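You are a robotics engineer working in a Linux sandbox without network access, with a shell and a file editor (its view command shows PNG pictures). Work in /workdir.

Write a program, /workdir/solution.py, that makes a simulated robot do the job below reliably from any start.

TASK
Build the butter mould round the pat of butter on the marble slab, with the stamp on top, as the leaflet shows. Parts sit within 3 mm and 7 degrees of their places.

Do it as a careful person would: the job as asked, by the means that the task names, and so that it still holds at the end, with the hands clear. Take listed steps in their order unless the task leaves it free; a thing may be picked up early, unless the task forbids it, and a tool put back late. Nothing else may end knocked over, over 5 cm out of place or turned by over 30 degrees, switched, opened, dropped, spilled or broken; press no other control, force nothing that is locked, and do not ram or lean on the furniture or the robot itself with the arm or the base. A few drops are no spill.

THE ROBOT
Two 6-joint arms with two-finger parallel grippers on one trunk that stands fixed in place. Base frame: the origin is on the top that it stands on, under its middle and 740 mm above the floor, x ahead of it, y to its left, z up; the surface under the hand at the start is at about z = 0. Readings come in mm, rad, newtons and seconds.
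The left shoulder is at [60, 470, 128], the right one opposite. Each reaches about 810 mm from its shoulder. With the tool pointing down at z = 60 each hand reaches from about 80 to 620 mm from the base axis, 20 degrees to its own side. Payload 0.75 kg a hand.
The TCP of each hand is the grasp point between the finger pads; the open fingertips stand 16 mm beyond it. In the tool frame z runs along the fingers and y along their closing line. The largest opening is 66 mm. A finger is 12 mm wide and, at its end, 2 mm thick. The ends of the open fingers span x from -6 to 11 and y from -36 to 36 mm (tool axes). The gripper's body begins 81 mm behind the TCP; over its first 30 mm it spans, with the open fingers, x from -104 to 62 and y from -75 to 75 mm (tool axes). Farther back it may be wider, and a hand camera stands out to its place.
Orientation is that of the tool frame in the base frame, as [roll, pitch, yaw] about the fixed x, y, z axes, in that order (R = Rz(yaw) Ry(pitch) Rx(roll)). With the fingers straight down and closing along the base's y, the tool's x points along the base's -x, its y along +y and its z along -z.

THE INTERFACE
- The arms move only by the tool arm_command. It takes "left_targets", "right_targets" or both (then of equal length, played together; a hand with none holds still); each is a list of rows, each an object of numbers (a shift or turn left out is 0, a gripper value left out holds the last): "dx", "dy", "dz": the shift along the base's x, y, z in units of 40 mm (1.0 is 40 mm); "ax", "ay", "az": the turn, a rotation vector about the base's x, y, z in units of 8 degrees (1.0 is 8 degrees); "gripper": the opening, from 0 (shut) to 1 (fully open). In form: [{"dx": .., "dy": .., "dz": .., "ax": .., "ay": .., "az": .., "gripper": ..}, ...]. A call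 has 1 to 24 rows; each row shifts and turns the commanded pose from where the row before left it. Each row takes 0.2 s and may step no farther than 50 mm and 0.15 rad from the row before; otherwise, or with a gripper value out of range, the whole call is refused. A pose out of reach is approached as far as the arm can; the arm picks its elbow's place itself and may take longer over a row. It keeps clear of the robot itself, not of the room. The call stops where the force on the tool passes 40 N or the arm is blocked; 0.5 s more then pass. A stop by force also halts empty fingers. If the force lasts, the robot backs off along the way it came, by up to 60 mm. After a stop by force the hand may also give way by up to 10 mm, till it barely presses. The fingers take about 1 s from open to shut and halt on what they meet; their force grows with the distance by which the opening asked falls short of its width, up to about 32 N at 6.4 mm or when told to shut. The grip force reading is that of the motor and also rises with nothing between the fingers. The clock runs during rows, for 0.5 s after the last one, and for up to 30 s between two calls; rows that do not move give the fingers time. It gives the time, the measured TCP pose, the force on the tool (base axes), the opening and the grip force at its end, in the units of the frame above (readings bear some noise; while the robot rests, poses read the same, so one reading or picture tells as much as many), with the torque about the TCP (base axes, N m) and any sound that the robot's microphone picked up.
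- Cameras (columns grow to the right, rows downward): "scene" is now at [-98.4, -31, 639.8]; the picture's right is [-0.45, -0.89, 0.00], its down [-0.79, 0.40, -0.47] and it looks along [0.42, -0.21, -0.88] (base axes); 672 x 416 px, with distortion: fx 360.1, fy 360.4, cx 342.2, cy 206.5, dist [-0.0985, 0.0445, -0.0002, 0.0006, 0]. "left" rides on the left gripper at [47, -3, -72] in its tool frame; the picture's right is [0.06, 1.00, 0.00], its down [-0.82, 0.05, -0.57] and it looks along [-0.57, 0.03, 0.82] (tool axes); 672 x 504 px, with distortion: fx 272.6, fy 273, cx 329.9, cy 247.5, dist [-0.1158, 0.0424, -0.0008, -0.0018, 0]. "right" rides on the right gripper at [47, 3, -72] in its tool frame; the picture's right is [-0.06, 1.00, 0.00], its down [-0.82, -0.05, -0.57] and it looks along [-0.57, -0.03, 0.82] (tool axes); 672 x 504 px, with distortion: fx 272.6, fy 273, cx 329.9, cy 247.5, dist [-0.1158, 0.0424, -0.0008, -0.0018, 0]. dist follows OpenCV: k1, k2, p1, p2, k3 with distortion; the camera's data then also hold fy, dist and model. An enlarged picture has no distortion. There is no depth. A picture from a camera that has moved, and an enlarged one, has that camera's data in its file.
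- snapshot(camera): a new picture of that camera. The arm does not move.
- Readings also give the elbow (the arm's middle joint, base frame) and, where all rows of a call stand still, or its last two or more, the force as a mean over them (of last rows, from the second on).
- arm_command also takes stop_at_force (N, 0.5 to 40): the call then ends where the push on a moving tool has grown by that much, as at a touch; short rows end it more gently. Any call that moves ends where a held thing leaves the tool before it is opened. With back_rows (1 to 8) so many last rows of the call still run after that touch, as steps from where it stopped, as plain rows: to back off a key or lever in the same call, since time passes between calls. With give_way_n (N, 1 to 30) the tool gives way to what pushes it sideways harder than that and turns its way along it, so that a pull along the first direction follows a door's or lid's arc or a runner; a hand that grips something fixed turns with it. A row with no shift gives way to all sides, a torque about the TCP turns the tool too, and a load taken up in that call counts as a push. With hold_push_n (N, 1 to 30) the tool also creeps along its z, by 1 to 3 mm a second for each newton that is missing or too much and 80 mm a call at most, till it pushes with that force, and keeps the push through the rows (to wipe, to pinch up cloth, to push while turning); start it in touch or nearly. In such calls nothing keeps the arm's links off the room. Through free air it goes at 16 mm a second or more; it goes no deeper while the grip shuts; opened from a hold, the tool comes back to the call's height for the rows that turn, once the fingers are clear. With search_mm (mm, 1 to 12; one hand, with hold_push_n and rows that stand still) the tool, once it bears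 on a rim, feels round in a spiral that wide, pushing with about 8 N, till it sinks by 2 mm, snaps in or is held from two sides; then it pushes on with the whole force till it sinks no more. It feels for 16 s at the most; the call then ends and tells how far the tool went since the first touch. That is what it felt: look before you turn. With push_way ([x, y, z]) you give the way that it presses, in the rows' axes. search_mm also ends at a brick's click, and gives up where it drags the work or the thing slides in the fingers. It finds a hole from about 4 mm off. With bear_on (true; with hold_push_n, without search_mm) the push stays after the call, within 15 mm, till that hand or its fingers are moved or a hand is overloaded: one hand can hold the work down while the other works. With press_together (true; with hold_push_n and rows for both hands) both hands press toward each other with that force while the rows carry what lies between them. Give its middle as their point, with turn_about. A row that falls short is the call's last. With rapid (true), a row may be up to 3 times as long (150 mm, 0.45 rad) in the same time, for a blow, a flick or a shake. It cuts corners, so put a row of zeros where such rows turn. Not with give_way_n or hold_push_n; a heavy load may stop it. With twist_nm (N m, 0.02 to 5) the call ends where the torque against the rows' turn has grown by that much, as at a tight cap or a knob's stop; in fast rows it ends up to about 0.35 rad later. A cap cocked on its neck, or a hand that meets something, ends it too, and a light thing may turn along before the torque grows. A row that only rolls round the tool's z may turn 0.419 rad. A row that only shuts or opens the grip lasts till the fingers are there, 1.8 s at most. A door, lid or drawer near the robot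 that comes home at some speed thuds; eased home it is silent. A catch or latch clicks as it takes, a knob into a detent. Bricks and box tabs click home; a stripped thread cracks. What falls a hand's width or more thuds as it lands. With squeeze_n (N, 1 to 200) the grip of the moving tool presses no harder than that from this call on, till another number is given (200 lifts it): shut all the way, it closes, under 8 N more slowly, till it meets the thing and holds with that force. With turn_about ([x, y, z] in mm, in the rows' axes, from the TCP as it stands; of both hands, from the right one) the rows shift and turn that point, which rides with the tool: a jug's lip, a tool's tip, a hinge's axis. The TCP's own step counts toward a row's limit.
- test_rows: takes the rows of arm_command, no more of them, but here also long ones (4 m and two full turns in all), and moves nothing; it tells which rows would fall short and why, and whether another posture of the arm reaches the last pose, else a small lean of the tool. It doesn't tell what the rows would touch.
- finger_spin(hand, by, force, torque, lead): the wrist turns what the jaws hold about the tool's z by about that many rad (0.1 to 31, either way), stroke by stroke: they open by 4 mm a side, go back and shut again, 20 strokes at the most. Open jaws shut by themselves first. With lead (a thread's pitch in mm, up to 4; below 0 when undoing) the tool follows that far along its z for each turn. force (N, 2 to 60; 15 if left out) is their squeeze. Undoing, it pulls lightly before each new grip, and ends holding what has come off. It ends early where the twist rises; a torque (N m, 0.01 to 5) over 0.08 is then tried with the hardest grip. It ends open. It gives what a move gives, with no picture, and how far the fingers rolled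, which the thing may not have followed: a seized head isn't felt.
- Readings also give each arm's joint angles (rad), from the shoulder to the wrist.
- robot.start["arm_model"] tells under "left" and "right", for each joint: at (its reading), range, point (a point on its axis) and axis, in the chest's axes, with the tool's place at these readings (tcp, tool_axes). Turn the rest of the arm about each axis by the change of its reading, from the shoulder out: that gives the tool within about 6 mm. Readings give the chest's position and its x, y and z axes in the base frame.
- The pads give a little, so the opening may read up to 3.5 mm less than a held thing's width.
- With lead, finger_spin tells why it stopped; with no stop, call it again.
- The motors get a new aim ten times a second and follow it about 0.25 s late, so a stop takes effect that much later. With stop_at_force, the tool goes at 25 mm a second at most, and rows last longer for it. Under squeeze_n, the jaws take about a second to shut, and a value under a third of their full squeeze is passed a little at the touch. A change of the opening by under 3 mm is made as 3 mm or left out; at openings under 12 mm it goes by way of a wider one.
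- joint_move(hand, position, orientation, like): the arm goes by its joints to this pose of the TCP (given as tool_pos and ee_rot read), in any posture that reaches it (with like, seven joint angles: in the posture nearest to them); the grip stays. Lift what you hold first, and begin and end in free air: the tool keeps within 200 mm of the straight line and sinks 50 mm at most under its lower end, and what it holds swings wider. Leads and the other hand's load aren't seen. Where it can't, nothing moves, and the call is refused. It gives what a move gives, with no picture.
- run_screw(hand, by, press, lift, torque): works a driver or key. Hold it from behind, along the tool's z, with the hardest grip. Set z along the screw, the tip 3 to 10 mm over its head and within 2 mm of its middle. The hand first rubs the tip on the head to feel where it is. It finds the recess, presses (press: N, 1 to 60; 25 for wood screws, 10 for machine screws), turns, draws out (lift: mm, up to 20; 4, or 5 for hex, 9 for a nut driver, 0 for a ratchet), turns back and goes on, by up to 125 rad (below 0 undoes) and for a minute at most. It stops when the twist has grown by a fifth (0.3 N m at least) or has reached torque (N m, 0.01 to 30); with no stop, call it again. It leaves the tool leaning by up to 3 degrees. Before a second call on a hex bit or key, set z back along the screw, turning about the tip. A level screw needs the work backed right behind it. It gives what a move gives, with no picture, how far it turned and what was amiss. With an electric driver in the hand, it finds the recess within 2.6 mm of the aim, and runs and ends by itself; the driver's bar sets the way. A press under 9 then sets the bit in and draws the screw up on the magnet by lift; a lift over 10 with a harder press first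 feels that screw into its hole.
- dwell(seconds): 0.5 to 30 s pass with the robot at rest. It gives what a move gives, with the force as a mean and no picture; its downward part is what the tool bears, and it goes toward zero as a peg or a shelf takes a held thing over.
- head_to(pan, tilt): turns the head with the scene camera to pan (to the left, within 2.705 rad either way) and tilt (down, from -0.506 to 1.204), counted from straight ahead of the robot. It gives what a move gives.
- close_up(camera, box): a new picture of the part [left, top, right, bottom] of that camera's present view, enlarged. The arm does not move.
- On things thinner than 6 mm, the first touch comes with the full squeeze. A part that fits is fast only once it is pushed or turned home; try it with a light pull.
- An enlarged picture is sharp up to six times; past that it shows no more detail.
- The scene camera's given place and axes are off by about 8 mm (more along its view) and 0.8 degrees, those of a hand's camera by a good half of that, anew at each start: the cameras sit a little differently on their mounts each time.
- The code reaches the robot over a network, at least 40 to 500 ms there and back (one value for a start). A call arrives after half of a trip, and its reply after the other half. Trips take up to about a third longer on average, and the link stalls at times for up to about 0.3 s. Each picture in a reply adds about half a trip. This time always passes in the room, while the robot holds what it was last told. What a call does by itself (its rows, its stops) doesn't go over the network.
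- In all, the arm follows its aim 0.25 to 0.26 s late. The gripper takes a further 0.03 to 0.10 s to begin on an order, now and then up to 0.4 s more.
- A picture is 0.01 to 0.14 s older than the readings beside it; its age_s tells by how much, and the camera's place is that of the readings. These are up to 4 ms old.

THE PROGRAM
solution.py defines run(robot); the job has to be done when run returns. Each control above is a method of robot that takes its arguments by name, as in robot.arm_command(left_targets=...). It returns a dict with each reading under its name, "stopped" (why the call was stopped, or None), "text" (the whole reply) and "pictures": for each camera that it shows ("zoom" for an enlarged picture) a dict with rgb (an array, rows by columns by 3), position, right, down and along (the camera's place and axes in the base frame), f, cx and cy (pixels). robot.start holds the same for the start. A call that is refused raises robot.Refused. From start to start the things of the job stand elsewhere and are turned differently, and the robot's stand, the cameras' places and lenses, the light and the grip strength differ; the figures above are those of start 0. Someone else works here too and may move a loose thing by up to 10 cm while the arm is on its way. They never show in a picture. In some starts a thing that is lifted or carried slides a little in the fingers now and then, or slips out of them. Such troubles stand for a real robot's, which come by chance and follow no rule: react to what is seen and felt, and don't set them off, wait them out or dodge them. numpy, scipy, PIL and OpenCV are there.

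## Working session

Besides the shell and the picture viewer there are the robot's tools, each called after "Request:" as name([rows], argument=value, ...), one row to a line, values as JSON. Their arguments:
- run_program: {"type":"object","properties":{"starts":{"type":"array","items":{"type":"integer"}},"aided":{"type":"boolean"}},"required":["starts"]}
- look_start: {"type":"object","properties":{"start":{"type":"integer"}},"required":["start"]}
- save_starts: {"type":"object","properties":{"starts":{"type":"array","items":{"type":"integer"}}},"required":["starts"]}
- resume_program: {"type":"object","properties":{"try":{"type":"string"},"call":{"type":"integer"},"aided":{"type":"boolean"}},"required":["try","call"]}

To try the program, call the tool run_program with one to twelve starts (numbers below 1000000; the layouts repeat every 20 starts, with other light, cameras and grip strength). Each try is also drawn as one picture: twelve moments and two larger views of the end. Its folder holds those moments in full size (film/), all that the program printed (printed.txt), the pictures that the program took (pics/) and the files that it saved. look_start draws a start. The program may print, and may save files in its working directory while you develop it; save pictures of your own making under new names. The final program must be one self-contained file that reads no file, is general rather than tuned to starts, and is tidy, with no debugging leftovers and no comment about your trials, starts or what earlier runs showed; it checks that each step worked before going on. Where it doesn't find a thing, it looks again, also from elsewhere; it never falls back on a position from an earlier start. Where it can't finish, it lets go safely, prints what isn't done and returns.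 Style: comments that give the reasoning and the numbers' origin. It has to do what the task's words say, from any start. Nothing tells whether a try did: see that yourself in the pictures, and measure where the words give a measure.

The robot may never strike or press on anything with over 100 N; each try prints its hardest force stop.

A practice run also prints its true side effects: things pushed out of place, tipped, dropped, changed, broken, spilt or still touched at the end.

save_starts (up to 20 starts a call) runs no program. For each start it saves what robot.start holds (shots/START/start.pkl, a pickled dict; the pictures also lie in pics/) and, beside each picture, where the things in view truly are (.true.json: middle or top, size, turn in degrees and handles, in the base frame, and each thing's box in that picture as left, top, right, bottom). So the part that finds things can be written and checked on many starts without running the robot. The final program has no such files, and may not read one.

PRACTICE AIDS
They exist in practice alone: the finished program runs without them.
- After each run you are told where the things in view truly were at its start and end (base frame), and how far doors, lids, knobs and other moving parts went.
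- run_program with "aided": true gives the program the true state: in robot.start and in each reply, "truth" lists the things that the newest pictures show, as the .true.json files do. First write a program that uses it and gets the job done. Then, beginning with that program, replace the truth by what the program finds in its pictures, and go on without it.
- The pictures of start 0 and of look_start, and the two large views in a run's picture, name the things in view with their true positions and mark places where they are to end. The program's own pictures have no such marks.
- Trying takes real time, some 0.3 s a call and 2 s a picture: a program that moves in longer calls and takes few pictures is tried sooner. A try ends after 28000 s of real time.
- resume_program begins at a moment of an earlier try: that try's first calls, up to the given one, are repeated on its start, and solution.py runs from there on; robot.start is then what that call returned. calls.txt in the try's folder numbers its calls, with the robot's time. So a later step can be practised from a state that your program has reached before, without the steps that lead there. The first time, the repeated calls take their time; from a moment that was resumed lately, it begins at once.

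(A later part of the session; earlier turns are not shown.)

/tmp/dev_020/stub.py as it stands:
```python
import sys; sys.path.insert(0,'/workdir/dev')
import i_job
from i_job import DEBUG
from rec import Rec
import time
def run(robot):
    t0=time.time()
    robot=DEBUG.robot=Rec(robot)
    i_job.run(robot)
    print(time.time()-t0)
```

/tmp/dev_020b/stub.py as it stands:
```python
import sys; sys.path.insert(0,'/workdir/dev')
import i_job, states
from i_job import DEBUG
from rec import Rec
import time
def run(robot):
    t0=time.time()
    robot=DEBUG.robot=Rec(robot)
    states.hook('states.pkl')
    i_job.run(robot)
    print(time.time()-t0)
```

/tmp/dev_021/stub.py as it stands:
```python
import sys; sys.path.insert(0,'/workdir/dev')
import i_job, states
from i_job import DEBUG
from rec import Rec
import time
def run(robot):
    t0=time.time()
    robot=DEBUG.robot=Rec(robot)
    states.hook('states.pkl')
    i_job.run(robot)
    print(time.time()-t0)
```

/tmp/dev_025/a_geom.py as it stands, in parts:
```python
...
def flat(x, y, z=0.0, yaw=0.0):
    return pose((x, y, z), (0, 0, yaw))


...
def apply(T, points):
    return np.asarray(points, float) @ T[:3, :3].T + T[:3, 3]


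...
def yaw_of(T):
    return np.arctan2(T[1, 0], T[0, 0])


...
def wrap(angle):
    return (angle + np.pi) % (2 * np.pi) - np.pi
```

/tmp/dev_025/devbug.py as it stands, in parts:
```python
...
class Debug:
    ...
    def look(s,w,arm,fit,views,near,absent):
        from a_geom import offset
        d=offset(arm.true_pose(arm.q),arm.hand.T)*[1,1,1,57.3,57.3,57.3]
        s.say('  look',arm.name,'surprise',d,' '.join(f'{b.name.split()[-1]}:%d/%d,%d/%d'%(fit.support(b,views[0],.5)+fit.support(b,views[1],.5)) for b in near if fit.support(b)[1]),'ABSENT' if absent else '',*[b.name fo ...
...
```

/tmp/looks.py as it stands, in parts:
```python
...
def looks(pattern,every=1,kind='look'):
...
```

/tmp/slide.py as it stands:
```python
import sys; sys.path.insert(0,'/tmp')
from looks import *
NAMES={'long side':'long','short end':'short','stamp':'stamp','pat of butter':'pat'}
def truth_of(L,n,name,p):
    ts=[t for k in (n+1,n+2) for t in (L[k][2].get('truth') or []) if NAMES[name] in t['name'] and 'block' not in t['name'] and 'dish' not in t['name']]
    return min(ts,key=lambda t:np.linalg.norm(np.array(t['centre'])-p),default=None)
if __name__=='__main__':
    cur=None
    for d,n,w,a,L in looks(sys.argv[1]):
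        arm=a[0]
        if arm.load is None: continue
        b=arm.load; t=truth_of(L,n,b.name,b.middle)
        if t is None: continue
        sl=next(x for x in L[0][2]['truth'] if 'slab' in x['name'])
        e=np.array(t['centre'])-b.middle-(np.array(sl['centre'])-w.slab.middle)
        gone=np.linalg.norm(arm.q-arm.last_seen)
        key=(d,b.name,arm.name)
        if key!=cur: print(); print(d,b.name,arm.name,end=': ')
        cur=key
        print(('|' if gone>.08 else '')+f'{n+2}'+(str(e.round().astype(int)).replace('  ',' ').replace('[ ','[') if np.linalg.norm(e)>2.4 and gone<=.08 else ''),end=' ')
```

```bash
cd /workdir && awk -F'[][]' '$2>=374 && $2<=417' runs/025_start50/log.txt | cut -c1-175; echo; awk -F'[][]' '$2>=418 && $2<=450' runs/025_start52/log.txt | cut -c1-175
```

```text
[376]   look right surprise [-0.38  0.01 -0.09  0.07  0.22 -0.04] stamp:50/76,51/54 
[376]       TRUTH butter stamp [134.0, -177.0, 68.0] yaw -1.0 tilt 1
[376] in hand [ 1.93  0.17 -2.22  0.62 -0.59 -0.06]
[376] PLAN stamp right 0.3 True 27 [359.   -58.64  60.16] held
[376] route 30 0 0.12 4.0 [38, 35]
[379]   look right surprise [-1.77  0.24 -0.08 -1.22  0.83 -0.04] slab:61/61,55/55 block:0/0,36/45 block:14/25,3/3 side:11/11,15/15 side:9/10,30/31 end:24/24,12/12 end:0/0,5/5
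[379]       TRUTH butter stamp [364.0, -49.0, 149.0] yaw -132.0 tilt 1
[379] stage (-3, 0, -5, 0, 5)
[380]     move [-12.94  -1.94   1.15  -0.41   2.66  -0.06] -0.6
[381]     move [ 0.38 -0.53  0.59 -0.07  0.3  -0.07] -0.9
[383]   look right surprise [-0.13 -0.26  0.37 -0.19  0.08  0.02] slab:60/63,59/59 block:0/0,29/39 block:4/18,3/3 side:28/28,12/12 side:29/29,32/33 end:25/25,13/13 end:0/0,3/3
[383]       TRUTH butter stamp [359.0, -53.0, 128.0] yaw -133.0 tilt 5
[383] steer [ 0.01  0.02 -0.07  0.21  0.43 -0.1 ]
[383] stage (-3, 0, 3, 0, 5)
[384]     move [-2.09 -0.59  0.57 -0.19  0.44 -0.08] 2.3
[385]     move [-1.03  0.68 -0.27  0.08  0.15 -0.05] 1.3
[387]   look right surprise [ 0.2   0.23  0.35  0.12 -0.08 -0.08] slab:63/63,60/60 block:0/0,27/39 block:3/17,3/3 side:29/29,14/14 side:29/29,31/33 end:26/27,13/13 end:0/0,3/3
[387]       TRUTH butter stamp [360.0, -53.0, 118.0] yaw -133.0 tilt 4
[387] steer [-0.31  0.39 -0.63  0.06 -0.78 -0.09]
[387] stage (0, 0, 3, 0, 5)
[388]     move [-0.25  0.41  0.31  0.16 -0.14  0.27] -0.2
[390]   look right surprise [-0.2  -0.26 -0.42 -0.09  0.02  0.05] slab:60/63,66/66 block:0/0,26/38 block:3/19,4/4 side:30/30,13/13 side:28/28,33/33 end:24/29,19/19 end:0/0,4/4
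[390] steer [-1.21  0.83  0.78  0.3   0.86  0.43]
[390] stage (-0.3, 0, 8, 0, 1)
[391]     move [-0.5  -0.41  3.09 -0.07  0.57  0.24] 1.8
[392]     move [-1.12 -0.51  1.48 -0.07  0.22 -0.09] 1.9
[394]   look right surprise [-0.08  0.23  0.37  0.11  0.1  -0.1 ] slab:61/67,66/66 block:0/0,24/36 block:4/20,3/3 side:31/31,12/12 side:29/29,33/34 end:15/29,17/17 end:0/0,8/8
[394] steer [-1.03  0.24  0.69  1.22 -2.76  1.55]
[395]     move [-0.32  0.78  1.67  0.08 -0.1   0.07] 2.9
[397]   look right surprise [-0.32 -1.83  0.08 -0.68 -0.05  0.1 ] slab:63/69,66/66 block:0/0,24/36 block:3/18,3/3 side:31/32,12/13 side:29/29,34/35 end:15/33,5/18 end:0/0,8/8 
[397] steer [-0.9   1.52  1.74 -1.48  1.4  -0.9 ]
[398]     move [-0.03  1.29 -0.23 -0.07  0.29 -0.26] 1.4
[399]     move [ 0.22  1.21 -0.52  0.02 -0.11 -0.14] 1.6
[400]     move [ 0.1   1.06 -0.72  0.01 -0.28 -0.13] 0.0
[402]   look right surprise [-0.83 -0.42 -0.11 -0.19 -0.2   0.09] slab:62/68,65/65 block:0/0,26/37 block:3/20,3/3 side:30/30,12/13 side:29/29,20/35 end:13/26,5/16 end:0/0,7/8 
[402] steer [-2.64  0.56  0.03 -0.76  0.99 -0.81]
[402] stage (0, -2, -4, -6, 0)
[403]     move [-1.52 -0.12  0.85 -0.11  0.45  0.03] 2.3
[404]     move [ 0.18 -0.18  0.27 -0.08 -0.07  0.05] 1.9
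[406]   look right surprise [ 0.71 -1.67  3.84 -0.16  0.41  0.01] slab:39/69,66/66 block:0/0,27/38 block:14/27,5/5 side:31/32,10/23 side:29/29,23/35 end:14/30,6/17 end:3/4,7/8
[406] steer [-2.52  1.46 -5.25 -0.37 -0.54  0.05]
[407]     move [ 0.43  0.63 -3.68 -0.02 -0.41  0.13] 1.5
[408]     move [ 2.05 -1.52 -2.58 -0.06 -0.5  -0.44] -0.1
[409]     move [ 0.35 -0.25 -1.13  0.23 -0.08  0.14] -0.3
[411]   look right surprise [ 0.03  2.35 -3.73  0.25  0.2   0.04] slab:65/66,64/66 block:0/0,25/36 block:9/30,4/4 side:30/30,14/15 side:25/29,33/33 end:12/12,7/8 end:3/3,8/8 b
[411]       TRUTH butter stamp [353.0, -58.0, 116.0] yaw -132.0 tilt 12
[411] steer [ 6.24 -2.25  3.94  0.5  -0.11 -0.03]
[412]     move [ 0.5  -1.29  0.2  -0.09 -0.14  0.15] -0.7
[413]     move [ 0.83 -1.23 -0.26 -0.2  -0.18  0.1 ] 3.7
[414]     move [ 0.2  -0.47 -1.34 -0.08 -0.01  0.03] 2.8
[416]   look right surprise [-0.24  0.86  0.46  0.57 -0.1  -0.04] slab:62/67,66/66 block:0/0,27/38 block:16/25,4/5 side:31/31,17/24 side:28/28,29/34 end:19/30,10/18 end:0/2,8/
[416] steer [-0.56 -1.23 -1.25  0.31  0.17  0.06]
[416] stage (0, -2, 2.5, -6, 0)
[417]     move [-1.43 -2.09  4.84 -0.04  0.41  0.22] 10.6
[417] SETBACK the stamp has come down on something

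[419]   look right surprise [ 0.99  3.93 -1.74  0.44  0.43 -0.12] slab:53/54,112/114 block:5/6,21/23 side:32/32,44/44 side:10/10,25/25 end:11/11,6/6 end:0/2,13/15 butter:0/0,1
[419]       TRUTH butter stamp [231.0, 13.0, 138.0] yaw -82.0 tilt 4
[419] stage (-3, 0, -5, 0, 5)
[420]     move [ 0.46 -1.4   1.77  0.01 -0.16  0.27] -1.2
[421]     move [ 1.04 -0.68 -0.49 -0.11  0.06  0.19] 2.0
[423]   look right surprise [ 0.57  0.15  0.59  0.1  -0.2   0.02] slab:55/55,120/121 block:5/5,17/17 side:45/55,47/47 side:11/11,21/21 end:10/11,7/7 end:0/0,10/11 butter:0/0,6
[423]       TRUTH butter stamp [228.0, 14.0, 126.0] yaw -82.0 tilt 5
[423] steer [ 0.91 -0.68 -1.37 -0.28 -0.   -0.25]
[423] stage (-3, 0, 3, 0, 5)
[424]     move [ 0.37  0.54 -3.1  -0.1   0.08 -0.16] 1.9
[425]     move [-0.08  0.59  0.58 -0.03  0.18 -0.24] -1.7
[427]   look right surprise [-0.45 -0.22 -0.57 -0.11  0.13 -0.02] slab:55/55,120/121 block:6/6,15/15 side:36/37,49/49 side:11/11,21/21 end:11/11,7/7 end:0/0,12/13 butter:0/0,4
[427] steer [-0.27  0.54  1.31  0.15  0.4   0.12]
[427] stage (0, 0, 3, 0, 5)
[428]     move [ 0.7  -0.55  1.14 -0.14 -0.3   0.08] -1.5
[430]   look right surprise [ 0.03  0.02  0.19 -0.02  0.07  0.  ] slab:54/55,119/120 block:6/6,15/15 side:41/55,49/49 side:15/15,20/20 end:17/19,7/7 end:0/0,8/9 butter:0/0,4/5
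[430] steer [ 0.88 -0.72  0.83 -0.27 -0.44 -0.31]
[430] stage (-0.3, 0, 8, 0, 1)
[431]     move [-1.01  1.11 -2.03  0.26  0.42  0.28] 1.0
[432]     move [-1.37 -0.03 -1.62  0.38  0.28  0.07] -0.2
[433]     move [-1.14 -0.92 -1.64  0.1   0.26 -0.02] -0.8
[435]   look right surprise [-0.7   0.86 -0.24  0.16 -0.21  0.04] slab:47/47,123/123 block:7/7,11/11 side:46/55,50/50 side:26/27,20/23 end:27/32,8/8 end:0/1,8/10 butter:0/0,2/
[435]       TRUTH butter stamp [228.0, 14.0, 111.0] yaw -81.0 tilt 1
[435] steer [-0.52 -1.22 -1.24 -0.79  0.16 -0.35]
[435] stage (0, -2, -4, -6, 0)
[436]     move [ 1.79 -1.14  1.67 -0.1  -0.4   0.07] 0.4
[437]     move [ 0.66 -0.37  0.65 -0.36 -0.39  0.14] -0.2
[439]   look right surprise [ 0.21 -1.17  0.6  -0.02  0.27  0.01] slab:48/48,119/119 block:4/4,8/8 side:29/31,45/46 side:12/13,18/21 end:31/31,8/8 end:1/1,7/9 butter:0/0,2/2 s
[439] steer [-0.35 -0.85 -0.04  0.09 -0.14  0.14]
[439] stage (0, -2, 2.5, -6, 0)
[440]     move [-0.11  0.46  1.12 -0.12 -0.27  0.08] 1.7
[442]   look right surprise [-0.04  0.2   0.24 -0.04  0.11  0.05] slab:48/48,120/120 block:5/5,4/4 side:13/19,39/44 side:26/27,17/20 end:31/31,5/5 end:1/2,5/8 stamp:21/22,0/0 
[442] steer [ 0.23  1.17  0.97  0.56 -0.14  0.76]
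[442] stage (0, 0, 2.5, -6, 0)
[443]     move [-1.18 -0.52 -2.33 -0.01  0.28  0.28] 1.0
[444]     move [-0.03  0.2  -2.26 -0.04  0.25  0.16] -0.5
[445]     move [ 2.03 -0.34  0.59  0.   -0.21 -0.13] -2.7
[446]     move [-0.21  0.37  1.78  0.07 -0.29 -0.35] -0.1
[448]   look right surprise [ 0.15 -0.21 -0.03 -0.    0.09 -0.02] slab:49/49,118/118 block:4/4,4/4 side:10/10,37/43 side:24/25,18/20 end:26/31,6/6 end:1/2,12/14 stamp:21/22,2/
[448] steer [-0.85  0.26  1.71  0.08 -0.73 -0.56]
[448] stage (0, 0, 9, -4, 0)
[449]     move [-0.22 -1.69  7.03 -0.54 -0.59  0.06] 4.5
[450]     move [ 0.23 -2.29  6.68 -0.11 -0.32  0.13] 7.2
[450] SETBACK the stamp has come down on something
```

```bash
cd /workdir && cat > /tmp/tst2.py <<'E'
import sys; sys.path.insert(0,'/tmp')
from slide import *
lo,hi=int(sys.argv[2]),int(sys.argv[3])
for d,n,w,a,L in looks(sys.argv[1]):
    if not lo<=n+2<=hi or a[0].load is None: continue
    b=a[0].load
    try: w.look(*a)
    except Setback as e: print('   ',e)
    S=inv(w.slab.T)
    tr=[t for k in (n+1,n+2) for t in L[k][2].get('truth') or []]
    sl=next((t for t in tr if 'slab' in t['name']),None)
    if sl is None: continue
    TS=inv(flat(*sl['centre'][:2],0,sl['yaw']*DEG)); 
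    if abs(wrap(sl['yaw']*DEG-yaw_of(w.slab.T)))>1.5: TS=FLIP@TS
    st=truth_of(L,n,b.name,b.middle)
    R=S@b.T
    print('  ',n+2,'believed',apply(S,b.middle).round(1),'zaxis deg',(R[:2,2]/DEG).round(1),'tilt %.1f yaw %.1f'%(np.degrees(np.arccos(R[2,2])),(np.degrees(yaw_of(R))+90)%180-90),'| true',st and apply(TS,st['centre']).round(1),st and st['tilt'],st and (st['yaw']-sl['yaw']+90)%180-90,'closing',(S@a[0].hand.T)[:3,1].round(2))
E
python3 /tmp/tst2.py 025_start50 372 470;echo; python3 /tmp/tst2.py 025_start52 412 500; echo;  python3 /tmp/tst2.py 024_start41 292 330
```

```text
   376 believed [-245.8   81.7   67.1] zaxis deg [-0.6  0.1] tilt 0.7 yaw -48.6 | true [-245.5   81.4   68. ] 1 -48.0 closing [-0.75 -0.66 -0.02]
   379 believed [  4.9  -0.  148.4] zaxis deg [-1.4 -0.6] tilt 1.5 yaw 1.0 | true [  5.    0.5 149. ] 1 1.0 closing [-0.    1.    0.01]
   383 believed [ -1.2   0.1 126.3] zaxis deg [-5.4  0.2] tilt 5.4 yaw -0.1 | true [ -1.4   1.5 128. ] 5 0.0 closing [0.01 1.   0.01]
   387 believed [ -0.3  -0.4 117.8] zaxis deg [-4.2  0.1] tilt 4.2 yaw -0.1 | true [ -0.7   0.7 118. ] 4 0.0 closing [0.01 1.   0.01]
   390 believed [ -3.5  -0.7 119.2] zaxis deg [-5.9  0.3] tilt 5.9 yaw 0.4 | true [ -3.5   0.8 120. ] 5 0.0 closing [0.01 1.   0.01]
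   394 believed [ -0.6   0.4 111.4] zaxis deg [1.7 1.3] tilt 2.1 yaw 1.5 | true [ -1.4   1.5 113. ] 5 0.0 closing [0.02 1.   0.01]
   397 believed [ -1.9  -2.2 112.4] zaxis deg [-2.4 -1.5] tilt 2.8 yaw -0.9 | true [ -4.2   0.1 114. ] 6 -1.0 closing [0.04 1.   0.05]
   402 believed [ -1.8  -0.9 110.7] zaxis deg [-2.  -0.7] tilt 2.1 yaw -0.8 | true [ -4.2   1.6 112. ] 8 -1.0 closing [0.03 1.   0.02]
   406 believed [ -1.5  -3.1 105. ] zaxis deg [ 0.5 -6.4] tilt 6.4 yaw 0.1 | true [ -5.7   0.2 112. ] 12 1.0 closing [0.01 0.99 0.12]
   411 believed [ -6.4   0.  114.5] zaxis deg [ 0.1 -5.5] tilt 5.5 yaw -0.0 | true [ -9.1   2.4 116. ] 12 1.0 closing [0.01 0.99 0.1 ]
   416 believed [ -0.7  -0.6 109.3] zaxis deg [-0.2 -5.7] tilt 5.7 yaw 0.0 | true [ -3.5   0.8 111. ] 15 2.0 closing [0.01 0.99 0.1 ]
   430 believed [ -2.5   4.3 135.9] zaxis deg [ 2.4 -1.7] tilt 2.9 yaw -0.3 | true [ -3.3   6.5 137. ] 2 0.0 closing [0.02 1.   0.01]
   434 believed [ -0.6   0.8 127.3] zaxis deg [-6.5  2.3] tilt 6.9 yaw 0.6 | true [ -2.    2.2 129. ] 6 1.0 closing [ 0.01  1.   -0.02]
   438 believed [ -0.5  -0.4 127.6] zaxis deg [-5. -0.] tilt 5.0 yaw 0.1 | true [ -1.4   1.5 129. ] 5 0.0 closing [0.02 1.   0.02]
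   441 believed [ -0.5   0.6 117.1] zaxis deg [-4.7 -1.7] tilt 5.0 yaw -0.3 | true [ -1.4   1.5 119. ] 5 0.0 closing [0.02 1.   0.02]
   445 believed [ -1.3   0.3 120.6] zaxis deg [-6.   1.3] tilt 6.1 yaw 0.5 | true [ -1.4   1.5 122. ] 6 1.0 closing [ 0.02  1.   -0.01]
   448 believed [ -4.7  -0.9 119. ] zaxis deg [-3.7  0.1] tilt 3.7 yaw -0.4 | true [ -5.7   0.2 121. ] 5 0.0 closing [0.03 1.   0.01]
   451 believed [ -2.4  -0.2 110.2] zaxis deg [-1.  -0.1] tilt 1.1 yaw 0.2 | true [ -2.8   1.5 112. ] 2 0.0 closing [0.02 1.   0.01]
   454 believed [ -1.   -2.3 110.1] zaxis deg [ 0.  -4.8] tilt 4.8 yaw -0.1 | true [ -2.1  -0.6 112. ] 5 0.0 closing [0.02 0.99 0.1 ]
   457 believed [ -0.9  -1.  104.1] zaxis deg [-0.4 -7.8] tilt 7.9 yaw -0.3 | true [ -2.1  -0.6 106. ] 7 0.0 closing [0.02 0.99 0.12]
   460 believed [ -1.8  -2.1 103.5] zaxis deg [ 0.1 -6.3] tilt 6.3 yaw -0.2 | true [ -2.9  -1.3 106. ] 5 0.0 closing [0.02 1.   0.09]
   463 believed [ -1.1  -4.6 103.3] zaxis deg [ 0.3 -6. ] tilt 6.0 yaw 0.2 | true [ -1.6  -4.2 105. ] 5 1.0 closing [0.01 1.   0.09]
   466 believed [-1.3 -2.5 97.1] zaxis deg [-0.3 -4.3] tilt 4.3 yaw -0.1 | true [-2.2 -2.  99. ] 3 0.0 closing [0.02 1.   0.06]
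   469 believed [-0.1 -0.3 90.6] zaxis deg [ 0.5 -0.3] tilt 0.6 yaw -0.5 | true [-0.7  0.7 93. ] 1 0.0 closing [ 0.02  1.   -0.01]

   416 believed [-293.6  104.7   68.9] zaxis deg [0.6 0.2] tilt 0.7 yaw 69.4 | true [-292.  106.   69.] 0 69.0 closing [ 0.63 -0.78  0.  ]
   419 believed [ -0.6  -3.5 136.4] zaxis deg [ 1.8 -2.4] tilt 3.0 yaw -0.2 | true [ -0.5  -3.  137. ] 4 -1.0 closing [0.51 0.86 0.03]
   423 believed [  0.6  -0.5 124.9] zaxis deg [5.  0.3] tilt 5.0 yaw -0.2 | true [  1.   -0.2 126. ] 5 -1.0 closing [ 0.51  0.86 -0.03]
   427 believed [ -0.    0.5 119.7] zaxis deg [ 5.4 -0.1] tilt 5.4 yaw 0.1 | true [  1.1   0.8 121. ] 5 -1.0 closing [ 0.51  0.86 -0.03]
   430 believed [  3.6  -0.6 119.2] zaxis deg [4.6 0.3] tilt 4.6 yaw -0.3 | true [  4.   -0.6 121. ] 5 -1.0 closing [ 0.51  0.86 -0.03]
   435 believed [  0.4  -0.8 109.5] zaxis deg [1.2 0.8] tilt 1.4 yaw -0.4 | true [  1.   -0.2 111. ] 1 0.0 closing [0.5  0.86 0.  ]
   439 believed [ -0.6   1.2 110.4] zaxis deg [-0.1  5.9] tilt 5.9 yaw 0.2 | true [  0.3   2.  112. ] 5 0.0 closing [ 0.5   0.87 -0.07]
   442 believed [ -0.4   3.1 104.7] zaxis deg [-0.1  5.4] tilt 5.4 yaw 0.8 | true [  0.5   3.  106. ] 5 0.0 closing [ 0.5   0.86 -0.07]
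   448 believed [ -0.9   4.5 105.5] zaxis deg [-0.7  5.9] tilt 6.0 yaw -0.5 | true [ -0.2   5.1 107. ] 6 -1.0 closing [ 0.51  0.85 -0.07]
   463 believed [  1.9   0.2 132.2] zaxis deg [1.  0.6] tilt 1.2 yaw -1.5 | true [  3.1   0.5 133. ] 1 -2.0 closing [ 0.5   0.87 -0.01]
   467 believed [  1.3  -0.1 125.8] zaxis deg [ 5.4 -0. ] tilt 5.4 yaw -0.2 | true [  2.1   0.7 127. ] 5 -1.0 closing [ 0.47  0.88 -0.03]
   470 believed [  1.1   0.3 118.6] zaxis deg [4.7 0.4] tilt 4.8 yaw -0.0 | true [  1.1   0.8 120. ] 5 -1.0 closing [ 0.47  0.88 -0.03]
   473 believed [  4.2   0.4 118.2] zaxis deg [ 5.2 -0.2] tilt 5.3 yaw 0.2 | true [  5.1   0.2 119. ] 5 -1.0 closing [ 0.47  0.88 -0.02]
   476 believed [  2.3   0.7 109.8] zaxis deg [ 1.4 -0. ] tilt 1.4 yaw 0.5 | true [  3.1   0.5 111. ] 1 0.0 closing [0.47 0.88 0.01]
   479 believed [  1.3   1.7 110.6] zaxis deg [0.3 5.9] tilt 6.0 yaw 0.4 | true [  2.4   2.7 112. ] 5 -1.0 closing [ 0.48  0.88 -0.07]
   483 believed [ -0.4   0.6 104.4] zaxis deg [-1.1  6.1] tilt 6.2 yaw -0.2 | true [  0.2   1.  106. ] 5 -1.0 closing [ 0.48  0.87 -0.07]
   486 believed [  0.2   2.4 104.4] zaxis deg [-0.3  6. ] tilt 6.0 yaw -0.2 | true [  0.5   3.  106. ] 5 -1.0 closing [ 0.48  0.87 -0.08]
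   489 believed [ -0.3   3.3 104.4] zaxis deg [0.4 6. ] tilt 6.0 yaw -0.3 | true [  0.6   4.  106. ] 5 -1.0 closing [ 0.48  0.87 -0.08]
   492 believed [ 1.2  3.1 96.8] zaxis deg [-0.2  4.2] tilt 4.2 yaw -0.2 | true [ 1.6  3.8 98. ] 3 -1.0 closing [ 0.48  0.88 -0.05]
   495 believed [-0.8  1.2 90.1] zaxis deg [ 0.6 -0.4] tilt 0.8 yaw -0.1 | true [-0.8  1.1 91. ] 1 -1.0 closing [0.48 0.88 0.01]
   498 believed [ 0.7 -0.3 90.7] zaxis deg [-0.6  0. ] tilt 0.6 yaw 0.1 | true [ 1.  -0.2 92. ] 1 -1.0 closing [0.48 0.88 0.02]

   292 believed [ -50.9 -119.    65. ] zaxis deg [1.  0.6] tilt 1.1 yaw 10.6 | true [ -50.9 -119.9   66. ] 1 11.0 closing [ 0.94 -0.33 -0.01]
   295 believed [  2.2   0.2 154.6] zaxis deg [-0.6  0.6] tilt 0.8 yaw 0.0 | true [  1.   0. 155.] 1 0.0 closing [ 0.87 -0.49  0.02]
   299 believed [ -1.   -0.4 125.3] zaxis deg [ 6.  -0.1] tilt 6.0 yaw -0.7 | true [ -1.  -0. 126.] 5 0.0 closing [ 0.86 -0.5  -0.08]
   302 believed [ -0.2  -0.9 118.7] zaxis deg [4.8 0. ] tilt 4.8 yaw 0.2 | true [ -1.  -1. 119.] 4 1.0 closing [ 0.87 -0.49 -0.06]
   306 believed [  3.1  -0.8 118.9] zaxis deg [ 5.3 -0.2] tilt 5.3 yaw 0.3 | true [  3.   -0.9 119. ] 4 1.0 closing [ 0.87 -0.49 -0.07]
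   309 believed [  1.9  -0.1 110.7] zaxis deg [-0.5  0.6] tilt 0.7 yaw -0.6 | true [  1.   0. 112.] 1 1.0 closing [ 0.87 -0.49 -0.  ]
   312 believed [  2.    2.9 111.4] zaxis deg [0.8 5.8] tilt 5.9 yaw -0.1 | true [ -0.   1. 107.] 4 -1.0 closing [ 0.88 -0.48  0.04]
   316 believed [ -0.5  -0.6 100.2] zaxis deg [0.2 7.4] tilt 7.4 yaw 1.1 | true [ -1.  -0. 101.] 5 0.0 closing [ 0.88 -0.47  0.05]
   321 believed [ -0.1   2.  105.8] zaxis deg [0.1 6.3] tilt 6.3 yaw -0.3 | true [ -1.   2. 106.] 4 -2.0 closing [ 0.87 -0.5   0.05]
   325 believed [  1.2   4.  106. ] zaxis deg [-0.4  6. ] tilt 6.0 yaw 0.3 | true [  0.9   4.  106. ] 4 -1.0 closing [ 0.87 -0.49  0.05]
```

```bash
cd /workdir; ls; ls dev; wc -l dev/*.py; cat dev/stub.py; df -h /workdir | tail -1
```

```text
dev
final.py
pics
runs
shots
solution.py
start0
__pycache__
a_geom.py
b_shapes.py
build.py
c_fit.py
calib.py
d_kin.py
dbg.py
devbug.py
e_find.py
f_arm.py
g_world.py
h_plan.py
header.txt
i_job.py
mont.py
rec.py
sabotage.py
states.py
stub.py
xlib.py
    76 dev/a_geom.py
   175 dev/b_shapes.py
    11 dev/build.py
   323 dev/c_fit.py
    63 dev/calib.py
    44 dev/d_kin.py
    34 dev/dbg.py
    28 dev/devbug.py
   192 dev/e_find.py
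   202 dev/f_arm.py
   359 dev/g_world.py
   267 dev/h_plan.py
   544 dev/i_job.py
     8 dev/mont.py
    29 dev/rec.py
    30 dev/sabotage.py
    31 dev/states.py
    13 dev/stub.py
    38 dev/xlib.py
  2467 total
import sys; sys.path.insert(0,'/workdir/dev')
import i_job, states, sabotage
from i_job import DEBUG
from rec import Rec
import time
SABOTAGE=None
def run(robot):
    t0=time.time()
    robot=DEBUG.robot=Rec(robot)
    states.hook('states.pkl')
    if SABOTAGE: sabotage.hook(robot,*SABOTAGE)
    i_job.run(robot)
    print(time.time()-t0)
/dev/vda        252G   18G   64G  22% /
```

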